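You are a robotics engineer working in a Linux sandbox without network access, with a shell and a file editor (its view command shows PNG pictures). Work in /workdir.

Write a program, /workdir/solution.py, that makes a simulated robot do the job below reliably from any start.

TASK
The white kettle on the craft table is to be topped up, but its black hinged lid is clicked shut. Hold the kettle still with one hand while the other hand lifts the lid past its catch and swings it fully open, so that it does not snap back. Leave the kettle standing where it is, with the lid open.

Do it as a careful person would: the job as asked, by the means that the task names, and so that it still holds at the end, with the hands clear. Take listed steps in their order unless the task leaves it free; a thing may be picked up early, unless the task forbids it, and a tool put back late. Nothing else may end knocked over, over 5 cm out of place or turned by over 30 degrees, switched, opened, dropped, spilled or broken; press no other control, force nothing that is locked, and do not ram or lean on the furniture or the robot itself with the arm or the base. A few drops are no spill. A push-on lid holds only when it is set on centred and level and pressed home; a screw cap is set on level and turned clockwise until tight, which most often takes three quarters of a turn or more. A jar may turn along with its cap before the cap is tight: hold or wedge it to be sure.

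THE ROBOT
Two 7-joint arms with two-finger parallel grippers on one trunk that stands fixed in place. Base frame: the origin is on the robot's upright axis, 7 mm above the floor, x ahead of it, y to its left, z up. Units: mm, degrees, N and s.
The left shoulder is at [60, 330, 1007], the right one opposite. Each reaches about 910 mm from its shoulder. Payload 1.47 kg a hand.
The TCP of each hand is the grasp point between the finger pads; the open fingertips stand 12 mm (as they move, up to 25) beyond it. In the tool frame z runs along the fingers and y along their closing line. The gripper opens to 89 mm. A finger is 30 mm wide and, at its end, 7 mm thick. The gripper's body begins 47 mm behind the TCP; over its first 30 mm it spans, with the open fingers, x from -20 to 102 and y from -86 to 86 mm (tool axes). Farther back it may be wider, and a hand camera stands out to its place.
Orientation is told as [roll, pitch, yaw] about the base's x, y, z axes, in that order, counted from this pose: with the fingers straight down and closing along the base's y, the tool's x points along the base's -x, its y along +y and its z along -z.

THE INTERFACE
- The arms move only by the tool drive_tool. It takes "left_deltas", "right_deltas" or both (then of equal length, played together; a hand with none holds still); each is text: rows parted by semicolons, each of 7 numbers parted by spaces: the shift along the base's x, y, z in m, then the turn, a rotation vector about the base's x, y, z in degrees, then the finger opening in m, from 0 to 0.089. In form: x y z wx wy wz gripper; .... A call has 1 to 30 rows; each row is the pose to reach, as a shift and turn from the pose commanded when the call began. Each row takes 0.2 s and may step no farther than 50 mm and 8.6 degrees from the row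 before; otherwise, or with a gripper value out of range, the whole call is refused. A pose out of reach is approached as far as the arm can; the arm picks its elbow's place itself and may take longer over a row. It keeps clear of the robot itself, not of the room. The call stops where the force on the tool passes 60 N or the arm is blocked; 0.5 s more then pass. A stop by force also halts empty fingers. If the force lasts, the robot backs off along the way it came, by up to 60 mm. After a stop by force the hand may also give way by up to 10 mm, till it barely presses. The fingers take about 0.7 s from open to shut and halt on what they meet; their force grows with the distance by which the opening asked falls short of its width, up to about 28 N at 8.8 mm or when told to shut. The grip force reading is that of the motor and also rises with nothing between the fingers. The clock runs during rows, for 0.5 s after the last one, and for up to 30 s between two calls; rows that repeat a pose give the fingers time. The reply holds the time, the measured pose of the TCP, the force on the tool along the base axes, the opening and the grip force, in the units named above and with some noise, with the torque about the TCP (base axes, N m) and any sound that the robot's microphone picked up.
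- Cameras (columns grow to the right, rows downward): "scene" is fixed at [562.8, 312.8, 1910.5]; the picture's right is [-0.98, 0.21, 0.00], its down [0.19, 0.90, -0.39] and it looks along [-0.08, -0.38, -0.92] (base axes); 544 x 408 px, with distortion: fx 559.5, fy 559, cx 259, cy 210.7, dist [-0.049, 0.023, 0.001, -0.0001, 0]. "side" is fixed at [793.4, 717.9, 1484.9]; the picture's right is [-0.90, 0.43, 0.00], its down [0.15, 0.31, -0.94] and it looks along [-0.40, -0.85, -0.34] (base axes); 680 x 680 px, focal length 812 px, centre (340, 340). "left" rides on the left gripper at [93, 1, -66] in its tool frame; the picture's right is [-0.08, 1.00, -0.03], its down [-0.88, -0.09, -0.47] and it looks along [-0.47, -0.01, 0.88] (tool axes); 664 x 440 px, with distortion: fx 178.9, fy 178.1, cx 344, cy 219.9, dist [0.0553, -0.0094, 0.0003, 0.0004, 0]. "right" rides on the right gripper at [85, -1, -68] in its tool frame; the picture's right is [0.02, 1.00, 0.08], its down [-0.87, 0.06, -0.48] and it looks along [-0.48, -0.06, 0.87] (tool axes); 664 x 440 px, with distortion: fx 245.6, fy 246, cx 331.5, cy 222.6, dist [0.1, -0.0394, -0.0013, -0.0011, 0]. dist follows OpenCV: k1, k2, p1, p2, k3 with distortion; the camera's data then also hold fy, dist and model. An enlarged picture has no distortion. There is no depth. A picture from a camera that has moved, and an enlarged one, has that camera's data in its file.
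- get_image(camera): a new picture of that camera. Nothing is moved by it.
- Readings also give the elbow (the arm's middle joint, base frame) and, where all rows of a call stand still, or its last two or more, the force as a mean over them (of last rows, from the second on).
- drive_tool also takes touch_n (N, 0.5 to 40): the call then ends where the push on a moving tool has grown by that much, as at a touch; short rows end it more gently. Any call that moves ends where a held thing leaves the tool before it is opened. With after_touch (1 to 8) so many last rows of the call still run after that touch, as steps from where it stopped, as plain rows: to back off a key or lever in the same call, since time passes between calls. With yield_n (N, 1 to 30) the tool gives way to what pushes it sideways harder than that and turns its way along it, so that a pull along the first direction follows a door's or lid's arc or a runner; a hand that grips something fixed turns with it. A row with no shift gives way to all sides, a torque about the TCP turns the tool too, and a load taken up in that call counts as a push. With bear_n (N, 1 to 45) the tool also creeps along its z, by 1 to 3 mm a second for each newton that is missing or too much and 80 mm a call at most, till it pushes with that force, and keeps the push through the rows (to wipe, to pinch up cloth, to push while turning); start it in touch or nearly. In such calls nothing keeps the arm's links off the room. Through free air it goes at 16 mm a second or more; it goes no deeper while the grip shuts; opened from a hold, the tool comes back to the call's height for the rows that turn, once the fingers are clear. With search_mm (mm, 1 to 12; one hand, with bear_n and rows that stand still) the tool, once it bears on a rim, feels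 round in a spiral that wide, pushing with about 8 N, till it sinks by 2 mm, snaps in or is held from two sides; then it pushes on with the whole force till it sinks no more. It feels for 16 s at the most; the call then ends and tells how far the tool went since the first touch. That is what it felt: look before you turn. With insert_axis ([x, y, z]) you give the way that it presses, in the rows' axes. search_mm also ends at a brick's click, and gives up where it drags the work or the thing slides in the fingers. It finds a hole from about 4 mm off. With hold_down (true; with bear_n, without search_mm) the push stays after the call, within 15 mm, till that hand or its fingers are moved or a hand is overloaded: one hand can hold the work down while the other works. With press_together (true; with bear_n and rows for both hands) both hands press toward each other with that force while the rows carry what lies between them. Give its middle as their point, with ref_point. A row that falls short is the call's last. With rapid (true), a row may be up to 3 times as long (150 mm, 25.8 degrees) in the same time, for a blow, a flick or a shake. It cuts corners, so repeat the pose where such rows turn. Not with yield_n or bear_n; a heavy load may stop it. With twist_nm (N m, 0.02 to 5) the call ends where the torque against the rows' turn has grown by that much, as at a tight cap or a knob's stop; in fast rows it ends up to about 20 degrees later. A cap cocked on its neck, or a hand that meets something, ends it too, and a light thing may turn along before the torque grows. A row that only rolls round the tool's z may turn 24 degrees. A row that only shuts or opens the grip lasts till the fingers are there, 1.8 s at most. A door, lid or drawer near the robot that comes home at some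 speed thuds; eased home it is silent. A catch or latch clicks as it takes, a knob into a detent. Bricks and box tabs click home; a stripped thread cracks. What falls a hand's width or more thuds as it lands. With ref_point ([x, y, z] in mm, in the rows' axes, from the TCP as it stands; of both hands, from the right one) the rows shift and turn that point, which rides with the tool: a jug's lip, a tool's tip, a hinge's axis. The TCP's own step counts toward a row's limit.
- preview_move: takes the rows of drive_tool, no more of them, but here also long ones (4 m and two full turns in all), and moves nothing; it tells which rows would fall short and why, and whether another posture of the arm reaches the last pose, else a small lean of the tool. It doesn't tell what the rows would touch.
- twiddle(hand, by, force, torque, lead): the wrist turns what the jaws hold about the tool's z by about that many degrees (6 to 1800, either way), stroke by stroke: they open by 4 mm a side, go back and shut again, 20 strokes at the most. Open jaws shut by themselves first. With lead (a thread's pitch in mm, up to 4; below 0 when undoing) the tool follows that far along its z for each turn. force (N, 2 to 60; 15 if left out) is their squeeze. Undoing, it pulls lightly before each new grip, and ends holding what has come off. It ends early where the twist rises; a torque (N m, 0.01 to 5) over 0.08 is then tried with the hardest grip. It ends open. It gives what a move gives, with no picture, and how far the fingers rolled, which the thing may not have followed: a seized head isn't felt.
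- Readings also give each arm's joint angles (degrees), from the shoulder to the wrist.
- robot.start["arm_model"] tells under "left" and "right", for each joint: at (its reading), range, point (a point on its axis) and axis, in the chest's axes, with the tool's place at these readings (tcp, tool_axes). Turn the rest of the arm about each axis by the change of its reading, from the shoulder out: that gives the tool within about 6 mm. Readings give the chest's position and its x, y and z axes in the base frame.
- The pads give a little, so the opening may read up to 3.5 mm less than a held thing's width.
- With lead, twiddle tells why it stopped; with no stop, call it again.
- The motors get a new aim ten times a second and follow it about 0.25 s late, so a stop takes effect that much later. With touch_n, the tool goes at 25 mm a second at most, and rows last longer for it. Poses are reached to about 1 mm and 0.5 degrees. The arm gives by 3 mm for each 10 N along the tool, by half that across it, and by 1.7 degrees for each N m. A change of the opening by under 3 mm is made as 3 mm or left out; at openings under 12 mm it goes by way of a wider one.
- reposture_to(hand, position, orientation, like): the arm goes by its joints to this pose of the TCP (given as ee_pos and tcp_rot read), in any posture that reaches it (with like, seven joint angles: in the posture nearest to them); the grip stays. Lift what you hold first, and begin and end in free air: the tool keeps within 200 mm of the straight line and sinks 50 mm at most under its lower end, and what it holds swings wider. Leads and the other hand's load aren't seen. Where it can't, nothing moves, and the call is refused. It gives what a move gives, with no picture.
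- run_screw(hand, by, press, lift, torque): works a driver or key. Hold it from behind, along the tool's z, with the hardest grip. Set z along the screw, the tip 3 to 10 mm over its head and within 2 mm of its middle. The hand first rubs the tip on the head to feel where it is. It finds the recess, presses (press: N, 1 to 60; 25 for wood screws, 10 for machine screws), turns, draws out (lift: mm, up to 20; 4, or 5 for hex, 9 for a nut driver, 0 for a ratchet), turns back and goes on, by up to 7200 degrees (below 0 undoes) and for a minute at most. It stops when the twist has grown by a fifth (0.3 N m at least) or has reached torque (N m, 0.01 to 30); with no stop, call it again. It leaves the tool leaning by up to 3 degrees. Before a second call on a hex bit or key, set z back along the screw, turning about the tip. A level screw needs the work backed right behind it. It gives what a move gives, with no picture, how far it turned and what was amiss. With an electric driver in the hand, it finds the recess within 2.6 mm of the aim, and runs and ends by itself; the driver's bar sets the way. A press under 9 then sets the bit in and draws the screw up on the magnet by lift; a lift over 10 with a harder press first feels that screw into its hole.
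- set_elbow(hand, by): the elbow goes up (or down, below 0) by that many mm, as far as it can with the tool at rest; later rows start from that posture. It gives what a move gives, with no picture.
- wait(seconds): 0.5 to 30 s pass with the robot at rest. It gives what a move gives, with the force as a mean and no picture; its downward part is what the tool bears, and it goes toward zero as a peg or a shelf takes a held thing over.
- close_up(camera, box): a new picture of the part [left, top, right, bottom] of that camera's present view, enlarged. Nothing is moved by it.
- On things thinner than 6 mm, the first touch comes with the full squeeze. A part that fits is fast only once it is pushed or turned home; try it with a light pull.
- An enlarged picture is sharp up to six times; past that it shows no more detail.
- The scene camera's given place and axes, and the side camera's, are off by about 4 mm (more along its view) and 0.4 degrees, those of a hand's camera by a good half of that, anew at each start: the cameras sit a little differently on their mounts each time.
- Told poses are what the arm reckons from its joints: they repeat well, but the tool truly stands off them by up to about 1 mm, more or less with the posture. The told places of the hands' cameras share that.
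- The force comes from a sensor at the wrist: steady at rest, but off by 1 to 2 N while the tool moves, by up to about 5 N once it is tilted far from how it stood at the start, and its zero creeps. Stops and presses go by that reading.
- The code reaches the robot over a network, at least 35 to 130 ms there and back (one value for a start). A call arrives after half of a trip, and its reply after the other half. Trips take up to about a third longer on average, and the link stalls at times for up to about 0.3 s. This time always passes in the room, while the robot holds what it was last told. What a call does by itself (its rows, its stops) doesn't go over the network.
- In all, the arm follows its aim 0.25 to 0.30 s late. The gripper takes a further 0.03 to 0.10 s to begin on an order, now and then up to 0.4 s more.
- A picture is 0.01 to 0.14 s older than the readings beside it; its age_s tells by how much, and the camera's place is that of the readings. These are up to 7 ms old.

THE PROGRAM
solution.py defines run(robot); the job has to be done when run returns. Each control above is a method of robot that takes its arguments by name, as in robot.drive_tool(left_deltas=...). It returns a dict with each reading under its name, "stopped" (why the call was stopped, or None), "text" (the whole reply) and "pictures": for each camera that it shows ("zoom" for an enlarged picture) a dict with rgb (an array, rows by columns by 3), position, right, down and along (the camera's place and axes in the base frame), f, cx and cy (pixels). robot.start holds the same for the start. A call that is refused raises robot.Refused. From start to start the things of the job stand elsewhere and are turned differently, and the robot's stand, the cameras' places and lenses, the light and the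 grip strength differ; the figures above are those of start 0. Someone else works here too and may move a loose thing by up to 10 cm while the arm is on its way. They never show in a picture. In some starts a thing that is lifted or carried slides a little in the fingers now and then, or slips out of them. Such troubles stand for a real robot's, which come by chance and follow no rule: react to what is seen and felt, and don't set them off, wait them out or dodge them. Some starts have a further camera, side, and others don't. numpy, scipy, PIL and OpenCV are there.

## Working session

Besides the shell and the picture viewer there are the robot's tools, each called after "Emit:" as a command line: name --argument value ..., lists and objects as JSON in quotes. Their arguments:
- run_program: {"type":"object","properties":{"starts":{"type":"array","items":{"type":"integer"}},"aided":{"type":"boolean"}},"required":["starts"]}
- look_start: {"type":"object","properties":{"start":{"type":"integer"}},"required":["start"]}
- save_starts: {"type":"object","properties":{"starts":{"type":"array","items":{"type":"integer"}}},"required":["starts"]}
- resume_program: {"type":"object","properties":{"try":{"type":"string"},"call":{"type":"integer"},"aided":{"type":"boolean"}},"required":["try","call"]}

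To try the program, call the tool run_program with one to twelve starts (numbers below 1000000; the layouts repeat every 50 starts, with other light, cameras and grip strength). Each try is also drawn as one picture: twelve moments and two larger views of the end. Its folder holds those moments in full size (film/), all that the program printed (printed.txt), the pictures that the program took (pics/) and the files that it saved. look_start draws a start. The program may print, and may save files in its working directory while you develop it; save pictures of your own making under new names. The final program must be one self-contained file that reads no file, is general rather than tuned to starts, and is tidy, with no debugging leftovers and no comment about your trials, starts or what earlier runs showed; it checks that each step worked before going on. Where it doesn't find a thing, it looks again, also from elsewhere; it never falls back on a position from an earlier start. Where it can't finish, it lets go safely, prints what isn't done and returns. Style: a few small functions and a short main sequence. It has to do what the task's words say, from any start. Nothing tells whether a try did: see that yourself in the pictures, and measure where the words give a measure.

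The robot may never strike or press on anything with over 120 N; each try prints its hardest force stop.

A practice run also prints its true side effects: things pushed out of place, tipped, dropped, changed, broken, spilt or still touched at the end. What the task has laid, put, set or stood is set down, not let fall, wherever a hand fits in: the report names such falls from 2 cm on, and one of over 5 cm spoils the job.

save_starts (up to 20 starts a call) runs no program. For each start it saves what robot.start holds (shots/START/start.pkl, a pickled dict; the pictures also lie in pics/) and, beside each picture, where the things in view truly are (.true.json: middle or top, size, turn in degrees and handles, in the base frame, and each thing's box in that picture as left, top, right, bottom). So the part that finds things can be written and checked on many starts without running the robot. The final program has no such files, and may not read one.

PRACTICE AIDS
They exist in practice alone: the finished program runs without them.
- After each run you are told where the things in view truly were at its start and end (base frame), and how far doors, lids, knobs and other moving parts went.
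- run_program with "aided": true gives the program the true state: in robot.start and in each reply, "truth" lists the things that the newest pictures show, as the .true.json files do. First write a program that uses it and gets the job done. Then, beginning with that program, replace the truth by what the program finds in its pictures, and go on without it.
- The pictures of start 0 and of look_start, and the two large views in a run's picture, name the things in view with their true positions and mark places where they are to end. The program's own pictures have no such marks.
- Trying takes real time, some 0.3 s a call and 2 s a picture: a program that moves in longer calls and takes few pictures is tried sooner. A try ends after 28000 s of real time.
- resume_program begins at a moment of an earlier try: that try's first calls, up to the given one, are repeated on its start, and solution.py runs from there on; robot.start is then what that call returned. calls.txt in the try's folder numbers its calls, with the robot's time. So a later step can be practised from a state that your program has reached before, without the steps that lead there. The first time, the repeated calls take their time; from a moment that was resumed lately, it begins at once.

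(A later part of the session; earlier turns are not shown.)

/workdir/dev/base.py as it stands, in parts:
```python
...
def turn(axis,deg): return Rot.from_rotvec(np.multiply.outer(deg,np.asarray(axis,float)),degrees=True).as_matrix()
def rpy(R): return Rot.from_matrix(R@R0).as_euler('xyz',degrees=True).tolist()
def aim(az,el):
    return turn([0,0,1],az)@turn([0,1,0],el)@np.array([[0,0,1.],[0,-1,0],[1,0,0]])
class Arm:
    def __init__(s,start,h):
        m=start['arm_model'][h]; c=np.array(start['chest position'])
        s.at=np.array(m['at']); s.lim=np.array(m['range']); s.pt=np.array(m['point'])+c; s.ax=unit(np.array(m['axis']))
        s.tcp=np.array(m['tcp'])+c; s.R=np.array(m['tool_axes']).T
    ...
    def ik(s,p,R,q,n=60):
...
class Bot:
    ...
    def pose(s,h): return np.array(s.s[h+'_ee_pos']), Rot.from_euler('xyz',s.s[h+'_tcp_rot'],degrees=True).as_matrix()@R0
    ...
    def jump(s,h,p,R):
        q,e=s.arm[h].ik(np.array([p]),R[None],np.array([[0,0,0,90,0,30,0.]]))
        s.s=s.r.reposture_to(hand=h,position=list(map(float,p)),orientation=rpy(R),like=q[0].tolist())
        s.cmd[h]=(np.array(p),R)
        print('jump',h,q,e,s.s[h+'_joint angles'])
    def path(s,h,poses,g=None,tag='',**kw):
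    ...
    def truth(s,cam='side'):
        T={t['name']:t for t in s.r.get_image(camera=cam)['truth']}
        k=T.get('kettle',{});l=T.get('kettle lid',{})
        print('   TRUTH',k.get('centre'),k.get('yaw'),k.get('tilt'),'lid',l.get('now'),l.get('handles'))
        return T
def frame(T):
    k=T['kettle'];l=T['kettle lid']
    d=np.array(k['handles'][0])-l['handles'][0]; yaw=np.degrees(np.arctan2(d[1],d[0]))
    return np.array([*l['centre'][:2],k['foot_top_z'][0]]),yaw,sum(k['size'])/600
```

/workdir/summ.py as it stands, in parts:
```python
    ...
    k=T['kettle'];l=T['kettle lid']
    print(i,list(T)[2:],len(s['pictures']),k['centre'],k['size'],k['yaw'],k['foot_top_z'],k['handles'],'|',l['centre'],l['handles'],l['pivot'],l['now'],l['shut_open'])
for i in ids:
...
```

```bash
cd /workdir; head -26 runs/007_start29/printed.txt | cut -c1-260
```

```text
jump left [[  36.7  -10.3  -34.6  130.6   96.6   55.3 -123.5]] [0.] [37.0, -10.2, -35.0, 130.6, 96.4, 55.3, -123.6]
jump right [[ 56.6 -31.5 -25.9 144.   34.1 -13.8 -45. ]] [0.] [57.3, -31.6, -26.1, 143.7, 36.3, -13.9, -47.3]
   TRUTH [639.0, -49.0, 977.0] 90.0 0 lid -0.0 [[638.0, -95.0, 1105.0]]
at handle 9.1 | l F[-0.2, -0.5, -0.2] T[0.03, -0.02, 0.06] w60.0 g0.0 e[-0.3 -0.1 -0.4] | r F[0.2, -0.3, -0.2] T[0.04, -0.03, 0.06] w88.7 g0.0 e[ 0.1 -0.1  0. ] | 
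shut 10.3 | l F[-0.6, -0.5, 0.0] T[0.28, -0.45, 0.04] w23.6 g28.0 e[-0.6 -0.3 -0.3] | r F[0.4, 0.1, -0.2] T[0.03, -0.02, 0.03] w88.7 g0.1 e[ 0.1 -0.2  0.1] | 
at knob 12.6 | l F[-2.6, -0.5, 0.1] T[0.34, -0.51, -0.03] w23.6 g28.4 e[-0.4  0.  -0.3] | r F[-0.1, -0.5, -0.5] T[0.06, -0.07, 0.07] w50.0 g0.1 e[ 0.1  0.2 -0. ] | 
shut 13.8 | l F[-1.5, -1.1, 0.2] T[0.64, -0.46, 0.38] w23.6 g27.8 e[-0.  -0.2 -0.3] | r F[0.1, 1.2, -0.6] T[0.04, -0.06, -0.18] w24.3 g28.0 e[-0.   0.4 -0.1] | 
   TRUTH [639.0, -49.0, 977.0] 89.0 0 lid 0.0 [[638.0, -95.0, 1105.0]]
a65 19.8 | l F[2.1, 5.9, 4.7] T[-0.88, 0.63, 0.12] w24.9 g28.0 e[3.2 6.5 3.1] | r F[-2.1, -6.4, -18.3] T[0.04, 0.09, 0.06] w21.7 g28.1 e[ 0.9 -4.8 -6. ] | 
   TRUTH [650.0, -42.0, 1016.0] 93.0 21 lid 0.1 [[641.0, -40.0, 1152.0]]
open 21.8 | l F[-1.0, -1.5, -5.7] T[0.27, -0.38, -0.21] w23.6 g27.8 e[-0.4 -0.7 -2.1] | r F[0.0, -0.2, 0.0] T[0.05, -0.02, 0.04] w45.2 g0.0 e[ 0.4 -5.  -5. ] | 
   TRUTH [653.0, -53.0, 978.0] 97.0 1 lid -0.0 [[660.0, -99.0, 1106.0]]
back 29.2 | l F[-1.1, 0.0, -5.9] T[0.36, -0.33, -0.04] w23.6 g28.3 e[ 0.1 -0.1 -1.3] | r F[0.5, -0.2, -0.2] T[0.03, -0.01, 0.08] w45.2 g0.0 e[ 0.2 -0.1 -0.1] | 
shut 30.4 | l F[0.4, 0.6, -6.0] T[0.58, -0.28, 0.28] w23.6 g27.7 e[ 0.5  0.4 -1.3] | r F[-0.7, 0.6, 0.4] T[0.05, -0.02, 0.08] w0.0 g22.2 e[-0.   0.4  0.4] | 
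a70 36.1 | l F[0.5, 0.1, -6.7] T[0.5, -0.34, 0.17] w23.6 g27.7 e[ 0.3  0.1 -1.6] | r F[0.3, -0.2, -0.3] T[0.05, -0.03, 0.03] w0.0 g22.8 e[ 0.2 -0.1 -0.2] | 
   TRUTH [654.0, -53.0, 978.0] 97.0 1 lid -0.0 [[661.0, -99.0, 1106.0]]
open 37.4 | l F[0.4, 0.1, -6.6] T[0.53, -0.33, 0.2] w23.6 g27.7 e[ 0.3  0.1 -1.5] | r F[0.4, -0.3, -0.5] T[0.06, -0.04, 0.04] w45.2 g0.0 e[ 0.4 -0.2 -0.4] | 
   TRUTH [654.0, -53.0, 978.0] 97.0 1 lid -0.0 [[661.0, -99.0, 1106.0]]
back 44.6 | l F[0.5, 0.0, -7.0] T[0.45, -0.35, 0.18] w23.6 g27.4 e[ 0.3  0.1 -1.5] | r F[0.2, -0.5, -0.2] T[0.05, -0.03, 0.08] w45.2 g0.1 e[0.1 0.1 0.5] | 
shut 45.8 | l F[0.6, -0.5, -6.5] T[0.52, -0.29, 0.17] w23.6 g27.7 e[ 0.3 -0.5 -1.4] | r F[-0.9, 0.6, 0.6] T[0.07, -0.05, 0.09] w0.0 g21.7 e[-0.1  0.7  0.6] | 
a74 50.9 | l F[0.0, -0.2, -6.7] T[0.47, -0.34, 0.08] w23.6 g28.5 e[ 0.3  0.  -1.5] | r F[0.3, -0.1, -0.4] T[0.04, -0.04, 0.01] w0.0 g21.2 e[ 0.1 -0.1 -0.5] | 
   TRUTH [653.0, -53.0, 978.0] 97.0 1 lid -0.0 [[660.0, -99.0, 1106.0]]
open 52.3 | l F[0.3, -0.3, -6.8] T[0.47, -0.38, 0.09] w23.6 g28.2 e[ 0.3  0.  -1.5] | r F[0.2, -0.1, -0.3] T[0.04, -0.03, 0.02] w45.2 g0.2 e[ 0.4 -0.2 -0.6] | 
   TRUTH [653.0, -53.0, 978.0] 97.0 1 lid -0.0 [[660.0, -99.0, 1106.0]]
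back 59.7 | l F[-0.3, 0.3, -6.5] T[0.42, -0.3, 0.05] w23.6 g27.8 e[ 0.4  0.  -1.2] | r F[0.2, -0.4, -0.4] T[0.05, -0.05, 0.07] w45.2 g0.2 e[ 0.2 -0.3 -0.2] | 
shut 60.9 | l F[0.5, -0.6, -6.2] T[0.48, -0.28, 0.25] w23.6 g27.7 e[ 0.5 -0.5 -0.9] | r F[-0.8, 0.7, -0.5] T[0.07, -0.04, 0.11] w0.0 g23.1 e[-0.2  0.9 -0.5] | 
```

```bash
cd /workdir; cat > dev/e3.py <<'E'
def run(robot):
    b=Bot(robot); T={t['name']:t for t in robot.start['truth']}
    o,yaw,s=frame(T); K=turn(UP,yaw)
    H=np.array(T['kettle']['handles'][0])+[0,0,0]; N=np.array(T['kettle lid']['handles'][0]); V=np.array(T['kettle lid']['pivot'])
    Rh=aim(yaw-110,35); Rn=aim(yaw-45,25)
    b.jump('left',H-Rh[:,2]*130+[0,0,60],Rh); b.jump('right',N-Rn[:,2]*120+[0,0,30],Rn)
    T=b.truth()
    H=np.array(T['kettle']['handles'][0])+[0,0,10]; N=np.array(T['kettle lid']['handles'][0]); V=np.array(T['kettle lid']['pivot'])
    b.path('left',[(H-Rh[:,2]*100,Rh),(H-Rh[:,2]*5,Rh)],60,'at handle')
    b.path('left',[b.cmd['left']],0,'shut')
    P=N-Rn[:,2]*15+UP*7
    at=lambda a:(V+turn(K[:,1],a)@(P-V),turn(K[:,1],a)@Rn)
    b.path('right',[at(0)],50,'at knob')
    b.path('right',[at(0)],0,'shut'); b.truth()
    note=b.note; b.note=lambda t:None
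    for a in np.arange(0,12,0.75):
        b.path('right',[at(a)]*3,None,f'a{a}')
        r=b.s; F=-np.array(r['right_contact_force']); M=-np.array(r['right_ft_torque'])
        tau=(np.cross(b.pose('right')[0]-V,F)/1000+M)@K[:,1]
        extra=[l for l in r['text'].split('\n') if not l.startswith(('t:','left_','right_','chest','left joints','right joints'))]
        print(f'a {a} tau {tau:.2f} F',F@K,'M',f'{M@K[:,1]:.2f}','hold',-np.array(r['left_contact_force'])@K,f"{-np.array(r['left_ft_torque'])@K[:,1]:.2f}",r['left_width'],r['right_width'],extra)
        if a>2 and F[2]<1.5: break
    T=b.truth(); b.note=note
    now=T['kettle lid']['now']
    if now<1: 
        b.path('right',[at(0)]); return
    for nxt in (66,72,77):
        b.path('right',[at(a) for a in np.linspace(now,nxt,20)]+[at(nxt)]*2,None,f'a{nxt}'); b.truth()
        b.path('right',[b.cmd['right']],45,'open'); robot.wait(seconds=3); T=b.truth()
        now=T['kettle lid']['now']
        if now>50: break
        b.path('right',[at(a) for a in np.linspace(nxt,now,14)],45,'back')
        b.path('right',[at(now)],0,'shut')
E
cat dev/base.py dev/e3.py > solution.py
```

```text
(no output)
```

Emit:
run_program --starts '[29,17]' --aided true

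```text
start 29: the program ran to its end; ended at 35 s after 26 calls; force stops 0; side effects: kettle lid is still touched; kettle is still touched; picture: runs/008_start29/film.png
truly, at the start (base frame, mm): kettle middle [639.0, -49.0, 977.0], turned 90.0 degrees; kettle lid middle [638.0, -78.0, 1081.0], turned to -0.0 degrees (shut 0.0, open 82.0)
truly, at the end (base frame, mm): kettle middle [639.0, -50.0, 979.0], turned 89.0 degrees; kettle lid middle [640.0, -76.0, 1083.0], turned to -0.0 degrees (shut 0.0, open 82.0); kettle switch middle [737.0, -29.0, 898.0], turned to 0.0 degrees (shut 0.0, open 14.0); wide flat glue brush middle [821.0, 84.0, 883.0], turned -10.0 degrees; dark blue felt squeegee middle [818.0, -354.0, 879.0], turned -66.0 degrees; round paint brush middle [906.0, -285.0, 884.0], turned -20.0 degrees; paint stir stick middle [972.0, -175.0, 878.0], turned -96.0 degrees
truly, parts that move: kettle lid turns from 0 (shut) to 82 (open) degrees: -0 at the start, -0 to 0.1 on the way, -0 at the end; kettle switch turns from 0 (shut) to 14 (open) degrees: -0 at the start, -0 to -0 on the way, 0 at the end
  18.8 137.   -3.6   7.4  11.6]] [0.] [6.0, -20.2, 20.6, 136.9, -0.7, 7.5, 9.3]
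jump right [[ 30.9 -23.4 -16.4 129.   59.8  26.6 -76.2]] [0.] [30.7, -23.3, -16.4, 128.8, 59.6, 27.0, -76.1]
   TRUTH [639.0, -49.0, 977.0] 90.0 0 lid -0.0 [[638.0, -95.0, 1105.0]]
at handle 8.9 | l F[-0.1, -0.1, 0.1] T[0.04, 0.0, 0.01] w60.0 g0.1 e[-0.1 -0.3  0.2] | r F[0.1, -0.2, -0.2] T[0.03, -0.02, 0.04] w88.7 g0.1 e[0.1 0.1 0.2] | 
shut 10.2 | l F[-2.2, 0.0, 0.1] T[0.63, -0.33, -0.05] w24.3 g28.0 e[0.6 0.3 0. ] | r F[0.1, -0.1, -0.2] T[0.03, -0.02, 0.03] w88.7 g0.0 e[ 0.  -0.   0.1] | 
at knob 12.0 | l F[-2.4, 0.3, 0.2] T[0.68, -0.36, -0.09] w24.3 g27.7 e[ 1.   0.6 -0.1] | r F[0.1, -0.4, -0.1] T[0.03, 0.0, 0.06] w50.0 g0.0 e[-0.   0.3 -0.1] | 
shut 13.3 | l F[-1.3, -0.7, 0.4] T[0.82, -0.29, -0.05] w23.9 g27.8 e[ 1.3  0.3 -0.1] | r F[-0.7, 0.9, 0.1] T[0.1, 0.03, 0.14] w24.3 g27.9 e[-0.8  0.9 -0. ] | 
   TRUTH [640.0, -47.0, 978.0] 89.0 1 lid -0.0 [[640.0, -92.0, 1106.0]]
a 0.0 tau 0.11 F [-1.4 -0.8  0. ] M 0.16 hold [ 1.3 -1.2 -0.3] 0.80 23.9 24.3 []
a 0.75 tau 0.16 F [-2.  -1.4  1.2] M 0.13 hold [ 1.3 -1.  -0.3] 0.81 23.9 24.3 []
a 1.5 tau 0.32 F [-2.4 -1.   3. ] M 0.16 hold [ 1.8 -0.5 -0.3] 0.88 23.9 24.3 []
a 2.25 tau 0.56 F [-2.1 -0.   5.6] M 0.17 hold [ 1.  -0.6 -0.1] 0.67 23.9 24.3 []
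a 3.0 tau 0.52 F [-2.6  0.6  6.7] M 0.06 hold [ 1.8 -0.5 -0.2] 0.62 23.9 24.3 []
a 3.75 tau 0.71 F [-2.4  0.6  8.3] M 0.12 hold [ 2.1 -0.4 -0.3] 0.51 23.6 24.3 []
a 4.5 tau 0.80 F [-2.   0.8  9.4] M 0.11 hold [ 2.4 -0.9 -0.2] 0.43 23.6 24.3 []
a 5.25 tau 0.84 F [-1.7  0.8 10. ] M 0.09 hold [ 2.1 -0.6  0.1] 0.33 23.6 24.3 []
a 6.0 tau 0.86 F [-1.9 -0.  10.5] M 0.09 hold [2.2 0.3 0.2] 0.27 23.6 24.3 []
a 6.75 tau 0.93 F [-1.6  0.9 11.1] M 0.10 hold [ 1.9 -0.5  0. ] 0.20 23.6 24.3 []
a 7.5 tau 0.92 F [-1.3 -0.  11.5] M 0.06 hold [ 1.9 -0.1 -0.2] 0.16 23.6 24.3 []
a 8.25 tau 0.96 F [-1.8  0.5 12. ] M 0.08 hold [ 2.   0.  -0.3] 0.08 23.6 24.3 []
a 9.0 tau 0.84 F [-1.5  0.1 12.7] M -0.10 hold [ 1.7  0.1 -0.3] 0.08 23.6 24.3 []
a 9.75 tau 0.97 F [-0.9 -0.  12.8] M 0.01 hold [ 1.2  0.  -0.1] -0.09 23.6 24.3 []
a 10.5 tau 1.03 F [-0.4 -0.2 13. ] M 0.04 hold [1.1 0.  0. ] -0.11 23.6 23.9 []
a 11.25 tau 1.00 F [-0.4 -0.  13.2] M -0.00 hold [ 0.8 -0.3 -0.2] -0.15 23.6 23.9 []
   TRUTH [639.0, -49.0, 982.0] 89.0 4 lid 0.1 [[641.0, -87.0, 1113.0]]
 34.8 | l F[-0.8, -2.9, 0.1] T[0.72, -0.06, 0.01] w23.6 g28.2 e[ 0.2 -1.6 -0.3] | r F[-1.4, 1.3, 1.5] T[-0.13, -0.21, 0.0] w24.3 g27.7 e[-0.3  0.6  4.1] |

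start 17: the program ran to its end; ended at 64 s after 37 calls; force stops 0; side effects: kettle is still touched; picture: runs/008_start17/film.png
truly, at the start (base frame, mm): kettle middle [581.0, -20.0, 887.0], turned 94.0 degrees; kettle lid middle [582.0, -46.0, 979.0], turned to -0.0 degrees (shut 0.0, open 82.0)
truly, at the end (base frame, mm): kettle middle [582.0, -19.0, 888.0], turned 94.0 degrees; kettle lid middle [582.0, -2.0, 1032.0], turned to 74.4 degrees (shut 0.0, open 82.0); kettle switch middle [669.0, 8.0, 816.0], turned to 0.0 degrees (shut 0.0, open 14.0); wide flat glue brush middle [755.0, 121.0, 802.0], turned 70.0 degrees; dark blue felt squeegee middle [803.0, -217.0, 799.0], turned -100.0 degrees; paint stir stick middle [920.0, -84.0, 798.0], turned -118.0 degrees; round paint brush middle [874.0, -170.0, 803.0], turned -13.0 degrees
truly, parts that move: kettle lid turns from 0 (shut) to 82 (open) degrees: -0 at the start, -0 to 74.5 on the way, 74.4 at the end; kettle switch turns from 0 (shut) to 14 (open) degrees: -0 at the start, -0 to -0 on the way, 0 at the end
7 []
a 3.0 tau 0.52 F [-2.4 -0.9  4.3] M 0.28 hold [ 1.8  0.8 -0.1] 0.45 21.7 21.7 []
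a 3.75 tau 0.20 F [-1.7 -1.9  3.2] M 0.02 hold [ 2.9  1.5 -0.1] 0.51 21.7 21.7 []
a 4.5 tau 0.09 F [-2.7 -0.4  2.3] M 0.03 hold [ 2.9  1.1 -0.3] 0.76 21.7 21.7 []
a 5.25 tau 0.10 F [-2.3 -0.1  1.8] M 0.06 hold [ 2.9  1.1 -0.2] 0.72 21.7 21.7 []
a 6.0 tau 0.10 F [-1.7 -0.9  0.9] M 0.11 hold [ 2.8  0.9 -0.2] 0.66 21.7 21.7 []
   TRUTH [582.0, -19.0, 888.0] 94.0 1 lid 4.4 [[585.0, -56.0, 1008.0]]
a66 30.1 | l F[-1.8, -0.9, 0.1] T[0.63, -0.05, 0.07] w21.3 g28.1 e[-0.2 -0.  -1. ] | r F[1.2, 0.2, 0.0] T[0.09, -0.15, -0.23] w21.7 g28.3 e[ 0.3 -0.8  0.4] | 
   TRUTH [582.0, -19.0, 888.0] 94.0 1 lid 62.6 [[581.0, 1.0, 1051.0]]
open 31.4 | l F[0.4, -0.5, -0.1] T[0.61, -0.05, -0.07] w21.3 g28.2 e[ 0.3  0.1 -0.9] | r F[-0.5, 0.2, 0.3] T[0.03, -0.02, -0.02] w44.8 g0.1 e[ 0.1 -0.4  0.1] | 
   TRUTH [582.0, -19.0, 888.0] 94.0 1 lid 3.1 [[586.0, -55.0, 1007.0]]
back 38.5 | l F[0.8, -0.3, -0.1] T[0.63, -0.05, -0.05] w21.3 g27.5 e[ 0.3  0.1 -0.9] | r F[-0.6, -0.4, -0.2] T[0.05, -0.07, -0.04] w44.8 g0.1 e[-0.   0.4  0.1] | 
shut 39.7 | l F[0.1, -0.8, 0.0] T[0.93, 0.22, 0.37] w21.3 g28.2 e[ 0.6 -0.  -0.8] | r F[-0.7, 1.9, 0.0] T[-0.01, -0.18, -0.4] w21.7 g27.6 e[-0.2  0.5 -0.4] | 
a72 44.7 | l F[1.5, 0.6, 0.2] T[0.61, -0.05, 0.07] w21.3 g27.8 e[ 0.6  0.5 -1.1] | r F[-1.5, -1.3, 3.8] T[-0.04, 0.08, -0.02] w21.7 g28.0 e[ 0.2 -0.5  2.1] | 
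   TRUTH [582.0, -18.0, 888.0] 94.0 2 lid 69.8 [[582.0, 11.0, 1052.0]]
open 46.2 | l F[0.8, 0.1, 0.2] T[0.72, -0.06, 0.0] w21.3 g27.7 e[ 0.4  0.1 -1. ] | r F[-0.3, -0.2, 0.2] T[0.08, 0.0, 0.02] w44.8 g0.1 e[ 0.1 -0.6  1.9] | 
   TRUTH [582.0, -19.0, 888.0] 94.0 2 lid 3.1 [[586.0, -55.0, 1007.0]]
back 53.5 | l F[0.7, 0.0, 0.1] T[0.7, -0.05, -0.01] w21.3 g27.7 e[ 0.5  0.2 -1.1] | r F[-0.4, -0.3, 0.0] T[0.03, -0.03, -0.01] w44.8 g0.1 e[ 0.3  0.1 -0.1] | 
shut 54.5 | l F[1.5, -1.1, 0.2] T[0.83, -0.02, 0.07] w21.3 g28.0 e[ 0.7 -0.1 -0.8] | r F[-1.3, 1.4, 0.0] T[0.09, -0.04, -0.03] w21.7 g27.7 e[ 0.1  0.4 -0.1] | 
a77 59.5 | l F[1.6, 0.5, 0.2] T[0.62, -0.22, -0.03] w21.3 g27.7 e[ 0.6  0.3 -1.1] | r F[-1.2, -0.9, 4.4] T[-0.07, 0.33, 0.05] w21.7 g27.9 e[ 0.4 -0.6  2.4] | 
   TRUTH [583.0, -18.0, 888.0] 94.0 2 lid 74.5 [[582.0, 16.0, 1052.0]]
open 60.6 | l F[0.8, 0.3, 0.1] T[0.69, -0.07, -0.03] w21.3 g27.7 e[ 0.5  0.2 -1.1] | r F[-0.2, -0.3, 0.3] T[0.11, 0.03, 0.02] w44.8 g0.1 e[ 0.5 -0.2  0.3] | 
   TRUTH [582.0, -19.0, 888.0] 94.0 2 lid 74.4 [[582.0, 16.0, 1051.0]]
```

```bash
cd /workdir; for d in runs/008_*; do echo $d; grep -A1 -E "^a " $d/printed.txt | cut -c1-200; done
```

```text
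runs/008_start17
a 0.0 tau 0.07 F [-1.6 -2.2 -0.7] M 0.18 hold [ 1.4  0.5 -0.2] 0.45 22.0 21.7 []
a 0.75 tau 0.22 F [-2.3 -1.5  0.9] M 0.23 hold [ 1.5 -0.3 -0.4] 0.61 22.0 21.7 []
a 1.5 tau 0.36 F [-2.8 -1.4  1.7] M 0.33 hold [ 1.2 -0.6 -0.2] 0.60 21.7 21.7 []
a 2.25 tau 0.48 F [-2.1 -1.2  3. ] M 0.33 hold [ 1.1  0.  -0.2] 0.47 21.7 21.7 []
a 3.0 tau 0.52 F [-2.4 -0.9  4.3] M 0.28 hold [ 1.8  0.8 -0.1] 0.45 21.7 21.7 []
a 3.75 tau 0.20 F [-1.7 -1.9  3.2] M 0.02 hold [ 2.9  1.5 -0.1] 0.51 21.7 21.7 []
a 4.5 tau 0.09 F [-2.7 -0.4  2.3] M 0.03 hold [ 2.9  1.1 -0.3] 0.76 21.7 21.7 []
a 5.25 tau 0.10 F [-2.3 -0.1  1.8] M 0.06 hold [ 2.9  1.1 -0.2] 0.72 21.7 21.7 []
a 6.0 tau 0.10 F [-1.7 -0.9  0.9] M 0.11 hold [ 2.8  0.9 -0.2] 0.66 21.7 21.7 []
   TRUTH [582.0, -19.0, 888.0] 94.0 1 lid 4.4 [[585.0, -56.0, 1008.0]]
runs/008_start29
a 0.0 tau 0.11 F [-1.4 -0.8  0. ] M 0.16 hold [ 1.3 -1.2 -0.3] 0.80 23.9 24.3 []
a 0.75 tau 0.16 F [-2.  -1.4  1.2] M 0.13 hold [ 1.3 -1.  -0.3] 0.81 23.9 24.3 []
a 1.5 tau 0.32 F [-2.4 -1.   3. ] M 0.16 hold [ 1.8 -0.5 -0.3] 0.88 23.9 24.3 []
a 2.25 tau 0.56 F [-2.1 -0.   5.6] M 0.17 hold [ 1.  -0.6 -0.1] 0.67 23.9 24.3 []
a 3.0 tau 0.52 F [-2.6  0.6  6.7] M 0.06 hold [ 1.8 -0.5 -0.2] 0.62 23.9 24.3 []
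a 3.75 tau 0.71 F [-2.4  0.6  8.3] M 0.12 hold [ 2.1 -0.4 -0.3] 0.51 23.6 24.3 []
a 4.5 tau 0.80 F [-2.   0.8  9.4] M 0.11 hold [ 2.4 -0.9 -0.2] 0.43 23.6 24.3 []
a 5.25 tau 0.84 F [-1.7  0.8 10. ] M 0.09 hold [ 2.1 -0.6  0.1] 0.33 23.6 24.3 []
a 6.0 tau 0.86 F [-1.9 -0.  10.5] M 0.09 hold [2.2 0.3 0.2] 0.27 23.6 24.3 []
a 6.75 tau 0.93 F [-1.6  0.9 11.1] M 0.10 hold [ 1.9 -0.5  0. ] 0.20 23.6 24.3 []
a 7.5 tau 0.92 F [-1.3 -0.  11.5] M 0.06 hold [ 1.9 -0.1 -0.2] 0.16 23.6 24.3 []
a 8.25 tau 0.96 F [-1.8  0.5 12. ] M 0.08 hold [ 2.   0.  -0.3] 0.08 23.6 24.3 []
a 9.0 tau 0.84 F [-1.5  0.1 12.7] M -0.10 hold [ 1.7  0.1 -0.3] 0.08 23.6 24.3 []
a 9.75 tau 0.97 F [-0.9 -0.  12.8] M 0.01 hold [ 1.2  0.  -0.1] -0.09 23.6 24.3 []
a 10.5 tau 1.03 F [-0.4 -0.2 13. ] M 0.04 hold [1.1 0.  0. ] -0.11 23.6 23.9 []
a 11.25 tau 1.00 F [-0.4 -0.  13.2] M -0.00 hold [ 0.8 -0.3 -0.2] -0.15 23.6 23.9 []
   TRUTH [639.0, -49.0, 982.0] 89.0 4 lid 0.1 [[641.0, -87.0, 1113.0]]
```

```bash
cd /workdir; cat > dev/e4.py <<'E'
def project(p,X):
    d=np.asarray(X,float)-p['position']; z=d@p['along']; x=d@p['right']/z; y=d@p['down']/z
    if 'dist' in p:
        k1,k2,p1,p2,k3=p['dist']; r=x*x+y*y; g=1+r*(k1+r*(k2+r*k3))
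        x,y=x*g+2*p1*x*y+p2*(r+2*x*x),y*g+p1*(r+2*y*y)+2*p2*x*y
    return np.stack([p['cx']+p['f']*x,p['cy']+p.get('fy',p['f'])*y],-1)
def shoot(b,cam,pts):
    p=dict(b.r.start['pictures'][cam])
    if cam in b.arm:
        s=b.s; b.s=b.r.start; p0,Q0=b.pose(cam); b.s=s; p1,Q1=b.pose(cam); D=Q1@Q0.T
        p['position']=p1+D@(p['position']-p0)
        for k in('right','down','along'): p[k]=D@p[k]
    uv=project(p,pts); H,W=p['rgb'].shape[:2]
    box=np.r_[uv.min(0),uv.max(0)].clip(0,[W,H,W,H]).astype(int).tolist()
    r=b.r.close_up(camera=cam,box=box)
    return dict(r['pictures']['zoom'],cam=cam,truth={t['name']:t for t in r['truth']},state={k:v for k,v in b.s.items() if k not in('pictures','truth','text')})
def run(robot):
    b=Bot(robot); T={t['name']:t for t in robot.start['truth']}
    o,yaw,s=frame(T); K=turn(UP,yaw); rng=np.random.default_rng(int(abs(o[0]*o[1])))
    pts=o+s*np.array([[u,v,w] for u,v in((-100,0),(160,0),(0,100),(0,-100),(-70,70),(-70,-70),(70,70),(80,-130)) for w in(0,240)])@K.T
    out=[shoot(b,'scene',pts),shoot(b,'side',pts)]
    for rep in range(2):
      for h,sg in(('left',-1),('right',1)):
        a=b.arm[h]; d=o-a.pt[0]; az0=np.degrees(np.arctan2(d[1],d[0]))
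        C=[(az0+sg*da,el) for da in range(-10,61,10) for el in (10,20,30,40,50)]
        R=np.array([aim(*c) for c in C]); dist=(350,290)[rep]
        P=np.array([o+UP*150*s-dist*aim(c[0],c[1]+22)[:,2]-r@[88,0,-67] for c,r in zip(C,R)])
        q,e=a.ik(P,R,np.tile([0,0,0,90,0,30,0.],(len(C),1)))
        cost=e+np.maximum(0,q[:,3]-150)+np.array([abs(c[0]-sg*(40,65)[rep])*.2+abs(c[1]-(25,10)[rep])*.3 for c in C])
        for i in np.argsort(cost)[:5]:
            try:
                b.s=robot.reposture_to(hand=h,position=P[i].tolist(),orientation=rpy(R[i]),like=q[i].tolist()); print(h,np.array(C[i]),q[i],b.s['t']); break
            except robot.Refused as x: print('refused',h,C[i],q[i],x)
      out+=[shoot(b,h,pts) for h in b.arm]
    pickle.dump(out,open('z.pkl','wb'))
E
cat dev/base.py dev/e4.py > solution.py
```

```text
(no output)
```

Emit:
run_program --starts '[0,1,2,4,5,7,10,12,13,15,19,21]' --aided true

```text
start 0: the program ran to its end; ended at 12 s after 10 calls; force stops 0; side effects: none; picture: runs/009_start0/film.png
truly, at the start (base frame, mm): kettle middle [618.0, 120.0, 998.0], turned 6.0 degrees; kettle lid middle [589.0, 118.0, 1104.0], turned to -0.0 degrees (shut 0.0, open 82.0)
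truly, at the end (base frame, mm): kettle middle [618.0, 120.0, 998.0], turned 6.0 degrees; kettle lid middle [589.0, 118.0, 1104.0], turned to -0.0 degrees (shut 0.0, open 82.0); kettle switch middle [654.0, 22.0, 919.0], turned to -0.0 degrees (shut 0.0, open 14.0); wide flat glue brush middle [833.0, 229.0, 902.0], turned 6.0 degrees
truly, parts that move: kettle lid turns from 0 (shut) to 82 (open) degrees: -0 at the start, -0 to -0 on the way, -0 at the end; kettle switch turns from 0 (shut) to 14 (open) degrees: -0 at the start, -0 to -0 on the way, -0 at the end
left [-41.8  30. ] [ 16.1 -50.3 -13.5 141.4  35.2  42.9 -55.5] 2.7
right [40.3 30. ] [ 26.5 -32.7  12.9 136.2  21.2  16.4 -15.7] 5.9
left [-61.8  10. ] [  32.4  -27.3  -50.5  139.3   69.5   62.9 -117.5] 8.2
right [60.3 10. ] [  84.3  -33.9  -51.   137.6  111.    15.7 -141.8] 11.4

start 1: the program ran to its end; ended at 14 s after 10 calls; force stops 0; side effects: none; picture: runs/009_start1/film.png
truly, at the start (base frame, mm): kettle middle [588.0, 293.0, 1023.0], turned 101.0 degrees; kettle lid middle [593.0, 264.0, 1129.0], turned to -0.0 degrees (shut 0.0, open 82.0)
truly, at the end (base frame, mm): kettle middle [588.0, 293.0, 1023.0], turned 101.0 degrees; kettle lid middle [593.0, 264.0, 1129.0], turned to -0.0 degrees (shut 0.0, open 82.0); kettle switch middle [683.0, 338.0, 942.0], turned to -0.0 degrees (shut 0.0, open 14.0); wide flat glue brush middle [846.0, 153.0, 926.0], turned 10.0 degrees; short speckled paper offcut middle [840.0, 604.0, 919.0], its own corners [[894.0, 580.0, 919.0], [805.0, 628.0, 919.0], [787.0, 625.0, 919.0], [888.0, 569.0, 919.0]], 100% lying open
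truly, parts that move: kettle lid turns from 0 (shut) to 82 (open) degrees: -0 at the start, -0 to -0 on the way, -0 at the end; kettle switch turns from 0 (shut) to 14 (open) degrees: -0 at the start, -0 to -0 on the way, -0 at the end
left [-37.1  20. ] [ 10.7 -58.5 -34.  144.3  35.   48.4 -72.3] 2.7
right [38.1 30. ] [  7.5 -13.8  41.4 113.4 -12.5  18.7  24.8] 7.1
left [-67.1  10. ] [   7.1   13.5  -58.2  108.3   77.8  114.3 -123.4] 9.6
right [68.1 10. ] [  68.3   -2.2  -33.   119.5  112.7   35.  -124.8] 13.4

start 2: the program ran to its end; ended at 12 s after 10 calls; force stops 0; side effects: none; picture: runs/009_start2/film.png
truly, at the start (base frame, mm): kettle middle [747.0, -199.0, 1006.0], turned -86.0 degrees; kettle lid middle [745.0, -170.0, 1112.0], turned to -0.0 degrees (shut 0.0, open 82.0)
truly, at the end (base frame, mm): kettle middle [747.0, -199.0, 1006.0], turned -86.0 degrees; kettle lid middle [745.0, -170.0, 1112.0], turned to -0.0 degrees (shut 0.0, open 82.0); kettle switch middle [648.0, -232.0, 927.0], turned to 0.0 degrees (shut 0.0, open 14.0); dark blue felt squeegee middle [876.0, -364.0, 906.0], turned -141.0 degrees; wide flat glue brush middle [875.0, 37.0, 910.0], turned 46.0 degrees; round paint brush middle [945.0, -288.0, 911.0], turned -23.0 degrees; paint stir stick middle [1011.0, -211.0, 906.0], turned -61.0 degrees; heat tool switch middle [980.0, -588.0, 963.0], slid to 0.0 (shut 0.0, open 9.0); craft heat tool middle [957.0, -585.0, 931.0], turned 174.0 degrees; steel teaspoon middle [1070.0, -313.0, 979.0], turned -110.0 degrees
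truly, parts that move: kettle lid turns from 0 (shut) to 82 (open) degrees: -0 at the start, -0 to -0 on the way, -0 at the end; kettle switch turns from 0 (shut) to 14 (open) degrees: 0 at the start, 0 to 0 on the way, 0 at the end; heat tool switch slides from 0 (shut) to 9 (open) mm: 0 at the start, 0 to 0 on the way, 0 at the end
left [-36.1  30. ] [ 17.1  -1.6  19.  108.3   1.6  13.2  -1.2] 3.9
right [43.1 30. ] [  7.9 -14.1 -17.4 112.2  54.4  52.6 -77.2] 6.2
left [-66.1  10. ] [  20.9   15.4   -5.2  102.2  101.4   50.9 -117.5] 9.7
right [63.1 10. ] [  -3.9   17.4  -24.2  101.2   87.2   88.9 -117.2] 11.4

start 4: the program ran to its end; ended at 11 s after 10 calls; force stops 0; side effects: none; picture: runs/009_start4/film.png
truly, at the start (base frame, mm): kettle middle [732.0, -146.0, 938.0], turned -88.0 degrees; kettle lid middle [731.0, -119.0, 1036.0], turned to -0.0 degrees (shut 0.0, open 82.0)
truly, at the end (base frame, mm): kettle middle [732.0, -146.0, 938.0], turned -88.0 degrees; kettle lid middle [731.0, -119.0, 1036.0], turned to -0.0 degrees (shut 0.0, open 82.0); kettle switch middle [639.0, -174.0, 864.0], turned to 0.0 degrees (shut 0.0, open 14.0); wide flat glue brush middle [847.0, 175.0, 849.0], turned 0.0 degrees; dark blue felt squeegee middle [889.0, -212.0, 846.0], turned -94.0 degrees; round paint brush middle [942.0, -144.0, 850.0], turned -12.0 degrees; heat tool switch middle [1021.0, -415.0, 898.0], slid to 0.0 (shut 0.0, open 9.0); paint stir stick middle [989.0, -46.0, 845.0], turned -93.0 degrees; craft heat tool middle [999.0, -416.0, 868.0], turned -177.0 degrees; heat tool plug middle [905.0, -609.0, 913.0], turned -177.0 degrees; steel teaspoon middle [1045.0, -146.0, 912.0], turned -109.0 degrees
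truly, parts that move: kettle lid turns from 0 (shut) to 82 (open) degrees: -0 at the start, -0 to -0 on the way, -0 at the end; kettle switch turns from 0 (shut) to 14 (open) degrees: 0 at the start, 0 to 0 on the way, 0 at the end; heat tool switch slides from 0 (shut) to 9 (open) mm: 0 at the start, 0 to 0 on the way, 0 at the end
left [-43.8  30. ] [ 38.   -5.6  -5.5 119.2  54.2  11.8 -59.8] 3.1
right [37.5 30. ] [ 24.2 -23.  -17.7 132.   54.9  26.5 -73.8] 5.6
left [-63.8  10. ] [  25.1   14.3  -14.7  114.5  108.8   57.2 -129.4] 8.8
right [67.5 10. ] [  -0.9   22.6  -22.7  104.7   89.1   88.7 -125.7] 10.8

start 5: the program ran to its end; ended at 11 s after 10 calls; force stops 0; side effects: none; picture: runs/009_start5/film.png
truly, at the start (base frame, mm): kettle middle [612.0, 131.0, 908.0], turned 79.0 degrees; kettle lid middle [606.0, 105.0, 1002.0], turned to -0.0 degrees (shut 0.0, open 82.0)
truly, at the end (base frame, mm): kettle middle [612.0, 131.0, 908.0], turned 79.0 degrees; kettle lid middle [606.0, 105.0, 1002.0], turned to -0.0 degrees (shut 0.0, open 82.0); kettle switch middle [705.0, 135.0, 837.0], turned to -0.0 degrees (shut 0.0, open 14.0); wide flat glue brush middle [789.0, 116.0, 822.0], turned 80.0 degrees; dark blue felt squeegee middle [867.0, -209.0, 819.0], turned -102.0 degrees; round paint brush middle [912.0, -142.0, 823.0], turned -11.0 degrees; short speckled paper offcut middle [844.0, 515.0, 816.0], its own corners [[891.0, 494.0, 816.0], [813.0, 537.0, 816.0], [797.0, 535.0, 816.0], [887.0, 484.0, 816.0]], 100% lying open
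truly, parts that move: kettle lid turns from 0 (shut) to 82 (open) degrees: -0 at the start, -0 to -0 on the way, -0 at the end; kettle switch turns from 0 (shut) to 14 (open) degrees: -0 at the start, -0 to -0 on the way, -0 at the end
left [-52.4  30. ] [ 22.  -36.6 -26.2 142.6  49.3  44.  -85.5] 2.5
right [38.5 30. ] [ 34.4 -26.8   8.  148.6  22.5  -2.1 -17.9] 5.8
left [-62.4  10. ] [  40.2   -5.6  -62.3  140.    83.8   75.3 -136.4] 7.8
right [68.5 10. ] [  48.1    0.7  -39.2  136.2  106.3   62.4 -137.9] 11.1

start 7: the program ran to its end; ended at 11 s after 10 calls; force stops 0; side effects: none; picture: runs/009_start7/film.png
truly, at the start (base frame, mm): kettle middle [679.0, -161.0, 1024.0], turned 138.0 degrees; kettle lid middle [701.0, -182.0, 1132.0], turned to -0.0 degrees (shut 0.0, open 82.0)
truly, at the end (base frame, mm): kettle middle [679.0, -161.0, 1024.0], turned 138.0 degrees; kettle lid middle [701.0, -182.0, 1132.0], turned to -0.0 degrees (shut 0.0, open 82.0); kettle switch middle [729.0, -67.0, 942.0], turned to -0.0 degrees (shut 0.0, open 14.0); wide flat glue brush middle [904.0, 40.0, 925.0], turned 68.0 degrees; dark blue felt squeegee middle [962.0, -369.0, 922.0], turned -120.0 degrees
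truly, parts that move: kettle lid turns from 0 (shut) to 82 (open) degrees: -0 at the start, -0 to -0 on the way, -0 at the end; kettle switch turns from 0 (shut) to 14 (open) degrees: -0 at the start, -0 to -0 on the way, -0 at the end
left [-38.6  20. ] [ 35.9 -10.8   5.7 128.   17.7  -7.5 -15.6] 3.8
right [43. 20.] [ 18.9 -30.4 -30.6 129.5  58.7  46.4 -88. ] 6.2
left [-68.6  10. ] [  27.2    9.6  -10.4  107.2  100.1   52.1 -116. ] 9.2
right [63. 10.] [   2.1   10.1  -33.2  108.    84.3   91.3 -117.1] 10.9

start 10: the program ran to its end; ended at 12 s after 10 calls; force stops 0; side effects: none; picture: runs/009_start10/film.png
truly, at the start (base frame, mm): kettle middle [675.0, -174.0, 899.0], turned -33.0 degrees; kettle lid middle [653.0, -159.0, 993.0], turned to -0.0 degrees (shut 0.0, open 82.0)
truly, at the end (base frame, mm): kettle middle [675.0, -174.0, 899.0], turned -33.0 degrees; kettle lid middle [653.0, -159.0, 993.0], turned to -0.0 degrees (shut 0.0, open 82.0); kettle switch middle [645.0, -262.0, 828.0], turned to -0.0 degrees (shut 0.0, open 14.0); wide flat glue brush middle [873.0, 77.0, 813.0], turned 45.0 degrees; dark blue felt squeegee middle [908.0, -303.0, 809.0], turned -97.0 degrees
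truly, parts that move: kettle lid turns from 0 (shut) to 82 (open) degrees: -0 at the start, -0 to -0 on the way, -0 at the end; kettle switch turns from 0 (shut) to 14 (open) degrees: -0 at the start, -0 to -0 on the way, -0 at the end
left [-39.5  20. ] [ 57.7  -8.3 -16.2 149.9   5.4 -32.1  -6. ] 3.5
right [46.1 30. ] [ 20.5 -31.4 -28.5 139.9  52.5  41.2 -88.2] 6.0
left [-69.5  10. ] [  37.2   13.   -23.8  123.5  111.7   62.5 -136.1] 9.8
right [66.1 10. ] [   9.5   18.5  -41.8  120.4   86.7   96.3 -135.9] 11.7

start 12: the program ran to its end; ended at 13 s after 10 calls; force stops 0; side effects: none; picture: runs/009_start12/film.png
truly, at the start (base frame, mm): kettle middle [638.0, 255.0, 923.0], turned 42.0 degrees; kettle lid middle [618.0, 237.0, 1021.0], turned to -0.0 degrees (shut 0.0, open 82.0)
truly, at the end (base frame, mm): kettle middle [638.0, 255.0, 923.0], turned 42.0 degrees; kettle lid middle [618.0, 237.0, 1021.0], turned to -0.0 degrees (shut 0.0, open 82.0); kettle switch middle [719.0, 202.0, 850.0], turned to -0.0 degrees (shut 0.0, open 14.0); wide flat glue brush middle [847.0, 152.0, 835.0], turned 65.0 degrees; short speckled paper offcut middle [905.0, 531.0, 829.0], its own corners [[953.0, 507.0, 829.0], [874.0, 554.0, 829.0], [857.0, 553.0, 829.0], [948.0, 498.0, 829.0]], 100% lying open
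truly, parts that move: kettle lid turns from 0 (shut) to 82 (open) degrees: -0 at the start, -0 to -0 on the way, -0 at the end; kettle switch turns from 0 (shut) to 14 (open) degrees: -0 at the start, -0 to -0 on the way, -0 at the end
left [-39.5  30. ] [ 12.8 -44.5 -29.8 144.3  39.   44.  -77. ] 2.5
right [35.5 30. ] [-13.  -15.3  57.9 127.1 -18.8   2.3  34.1] 6.5
left [-69.5  10. ] [   0.5   25.1  -46.9  109.7   81.2  112.1 -134.8] 8.8
right [65.5 10. ] [  74.3    8.3  -45.7  126.2  126.6   48.4 -138.3] 12.9

start 13: the program ran to its end; ended at 12 s after 10 calls; force stops 0; side effects: none; picture: runs/009_start13/film.png
truly, at the start (base frame, mm): kettle middle [662.0, -122.0, 909.0], turned 155.0 degrees; kettle lid middle [686.0, -134.0, 1005.0], turned to -0.0 degrees (shut 0.0, open 82.0); kettle switch middle [681.0, -30.0, 837.0], turned to -0.0 degrees (shut 0.0, open 14.0)
truly, at the end (base frame, mm): kettle middle [662.0, -122.0, 909.0], turned 155.0 degrees; kettle lid middle [686.0, -134.0, 1005.0], turned to -0.0 degrees (shut 0.0, open 82.0); kettle switch middle [681.0, -30.0, 837.0], turned to -0.0 degrees (shut 0.0, open 14.0); wide flat glue brush middle [787.0, 106.0, 822.0], turned -22.0 degrees; dark blue felt squeegee middle [824.0, -255.0, 819.0], turned -92.0 degrees; round paint brush middle [889.0, -195.0, 823.0], turned -17.0 degrees; heat tool switch middle [944.0, -465.0, 870.0], slid to 0.0 (shut 0.0, open 9.0); craft heat tool middle [923.0, -465.0, 840.0], turned 178.0 degrees; heat tool plug middle [814.0, -645.0, 884.0], turned 178.0 degrees; paint stir stick middle [959.0, -81.0, 818.0], turned -133.0 degrees; steel teaspoon middle [995.0, -218.0, 884.0], turned -116.0 degrees; white tea mug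 middle [1019.0, -205.0, 872.0], turned -102.0 degrees
truly, parts that move: kettle lid turns from 0 (shut) to 82 (open) degrees: -0 at the start, -0 to -0 on the way, -0 at the end; kettle switch turns from 0 (shut) to 14 (open) degrees: -0 at the start, -0 to -0 on the way, -0 at the end; heat tool switch slides from 0 (shut) to 9 (open) mm: 0 at the start, 0 to 0 on the way, 0 at the end
left [-36.5  30. ] [ 29.7 -10.2   9.3 134.1  16.2  -4.2 -13.6] 3.6
right [37.4 30. ] [ 28.  -33.1 -21.8 143.4  50.9  22.4 -73.7] 6.1
left [-66.5  10. ] [  32.3   13.2  -21.1  121.2  111.    61.  -134.4] 9.4
right [67.4 10. ] [   4.6   20.5  -32.2  114.    88.4   92.9 -132.2] 11.6

start 15: the program ran to its end; ended at 12 s after 10 calls; force stops 0; side effects: none; picture: runs/009_start15/film.png
truly, at the start (base frame, mm): kettle middle [635.0, 244.0, 1024.0], turned -177.0 degrees; kettle lid middle [664.0, 244.0, 1131.0], turned to -0.0 degrees (shut 0.0, open 82.0)
truly, at the end (base frame, mm): kettle middle [635.0, 244.0, 1024.0], turned -177.0 degrees; kettle lid middle [664.0, 244.0, 1131.0], turned to -0.0 degrees (shut 0.0, open 82.0); kettle switch middle [604.0, 345.0, 943.0], turned to -0.0 degrees (shut 0.0, open 14.0); wide flat glue brush middle [855.0, 144.0, 926.0], turned 86.0 degrees
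truly, parts that move: kettle lid turns from 0 (shut) to 82 (open) degrees: -0 at the start, -0 to -0 on the way, -0 at the end; kettle switch turns from 0 (shut) to 14 (open) degrees: -0 at the start, -0 to -0 on the way, -0 at the end
left [-38.1  30. ] [  8.9 -32.7 -24.1 123.2  41.5  53.9 -69.4] 2.7
right [43.5 30. ] [ 20.2  -4.9  22.7 108.5   5.5  16.1  -3.9] 6.1
left [-68.1  10. ] [  -5.9   20.1  -38.3   97.2   83.2  109.2 -118.3] 8.4
right [63.5 10. ] [  52.     4.7  -21.5  112.4  113.1   36.  -122.2] 11.6

start 19: the program ran to its end; ended at 11 s after 10 calls; force stops 0; side effects: none; picture: runs/009_start19/film.png
truly, at the start (base frame, mm): kettle middle [689.0, -211.0, 1015.0], turned -21.0 degrees; kettle lid middle [661.0, -199.0, 1122.0], turned to -0.0 degrees (shut 0.0, open 82.0)
truly, at the end (base frame, mm): kettle middle [689.0, -211.0, 1015.0], turned -21.0 degrees; kettle lid middle [661.0, -199.0, 1122.0], turned to -0.0 degrees (shut 0.0, open 82.0); kettle switch middle [675.0, -316.0, 934.0], turned to -0.0 degrees (shut 0.0, open 14.0); dark blue felt squeegee middle [904.0, -356.0, 914.0], turned -130.0 degrees
truly, parts that move: kettle lid turns from 0 (shut) to 82 (open) degrees: -0 at the start, -0 to -0 on the way, -0 at the end; kettle switch turns from 0 (shut) to 14 (open) degrees: -0 at the start, -0 to -0 on the way, -0 at the end
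left [-41.4  20. ] [ 41.5 -14.    3.7 132.7  20.6  -9.1 -18.3] 3.6
right [42.3 20. ] [ 19.2 -40.7 -32.7 136.8  50.8  44.5 -84.2] 6.1
left [-61.4  10. ] [  56.1   -1.1  -27.9  119.6  114.    36.  -125.8] 9.1
right [62.3 10. ] [   9.2    4.6  -43.7  115.6   80.8   92.4 -119.9] 10.9

start 21: the program ran to its end; ended at 10 s after 10 calls; force stops 0; side effects: none; picture: runs/009_start21/film.png
truly, at the start (base frame, mm): kettle middle [651.0, 64.0, 913.0], turned -156.0 degrees; kettle lid middle [676.0, 74.0, 1009.0], turned to -0.0 degrees (shut 0.0, open 82.0)
truly, at the end (base frame, mm): kettle middle [651.0, 64.0, 913.0], turned -156.0 degrees; kettle lid middle [676.0, 74.0, 1009.0], turned to -0.0 degrees (shut 0.0, open 82.0); kettle switch middle [593.0, 138.0, 841.0], turned to -0.0 degrees (shut 0.0, open 14.0); wide flat glue brush middle [833.0, 167.0, 826.0], turned -14.0 degrees; dark blue felt squeegee middle [946.0, -191.0, 823.0], turned -96.0 degrees; round paint brush middle [955.0, -106.0, 827.0], turned -9.0 degrees
truly, parts that move: kettle lid turns from 0 (shut) to 82 (open) degrees: -0 at the start, -0 to -0 on the way, -0 at the end; kettle switch turns from 0 (shut) to 14 (open) degrees: -0 at the start, -0 to -0 on the way, -0 at the end
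left [-42.6  30. ] [ 31.2 -30.2 -19.8 140.9  54.1  23.6 -75.7] 2.9
right [43.3 30. ] [ 50.  -19.  -15.9 135.6  52.9   5.8 -61.3] 5.7
left [-62.6  10. ] [  21.6    8.3  -38.3  128.4   94.2   78.8 -133.8] 7.9
right [63.3 10. ] [  35.7    6.4  -29.8  129.3  108.8   62.1 -135.7] 10.2
```

```bash
cd /workdir; cat > t.py <<'E'
import pickle,numpy as np,glob
from PIL import Image
M=Image.new('RGB',(400*5,265*5))
for j,s in enumerate([0,1,5,13,15]):
    o=pickle.load(open(f'runs/009_start{s}/z.pkl','rb'))
    for i,k in enumerate([0,2,3,4,5]):
        M.paste(Image.fromarray(o[k]['rgb']).resize((400,265),Image.LANCZOS),(400*i,265*j))
M.save('t.png')
# proportions from the true places
import json,os
rows=[]
for i in range(30):
    T={}
    for f in glob.glob(f'shots/{i}/pics/*.true.json'):
        for t in json.load(open(f))['things']: T[t['name']]=t
    k=T['kettle'];l=T['kettle lid'];s=sum(k['size'])/600
    d=np.array(k['handles'][0])-l['handles'][0]; u=d[:2]/np.linalg.norm(d[:2]); o=np.array(l['centre'][:2]); z=k['foot_top_z'][0]
    f=lambda p:[(np.array(p[:2])-o)@u/s,(p[2]-z)/s]
    rows.append([s,z/s,*(np.array(k['size'])/s),*f(k['centre']),*f(k['handles'][0]),*f(l['centre']),*f(l['handles'][0]),*f(l['pivot'])])
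np.set_printoptions(precision=2,suppress=True,linewidth=200)
r=np.array(rows);print(r.mean(0));print(r.std(0));print(r.min(0));print(r.max(0))
E
python t.py
```

```text
[  0.94 905.97 230.17 164.03 205.8   29.49 102.84 127.87 118.91   0.   208.84 -17.06 233.83  61.09 209.01]
[0.05 6.86 0.28 0.26 0.28 0.41 0.41 0.36 0.47 0.   0.55 0.44 0.46 0.48 0.52]
[  0.88 893.85 229.64 163.64 205.32  28.59 102.   126.64 118.     0.   208.   -18.02 232.97  60.22 208.  ]
[  1.02 915.38 230.77 164.57 206.36  30.42 103.64 128.4  120.     0.   210.   -16.3  234.55  61.88 210.  ]
```

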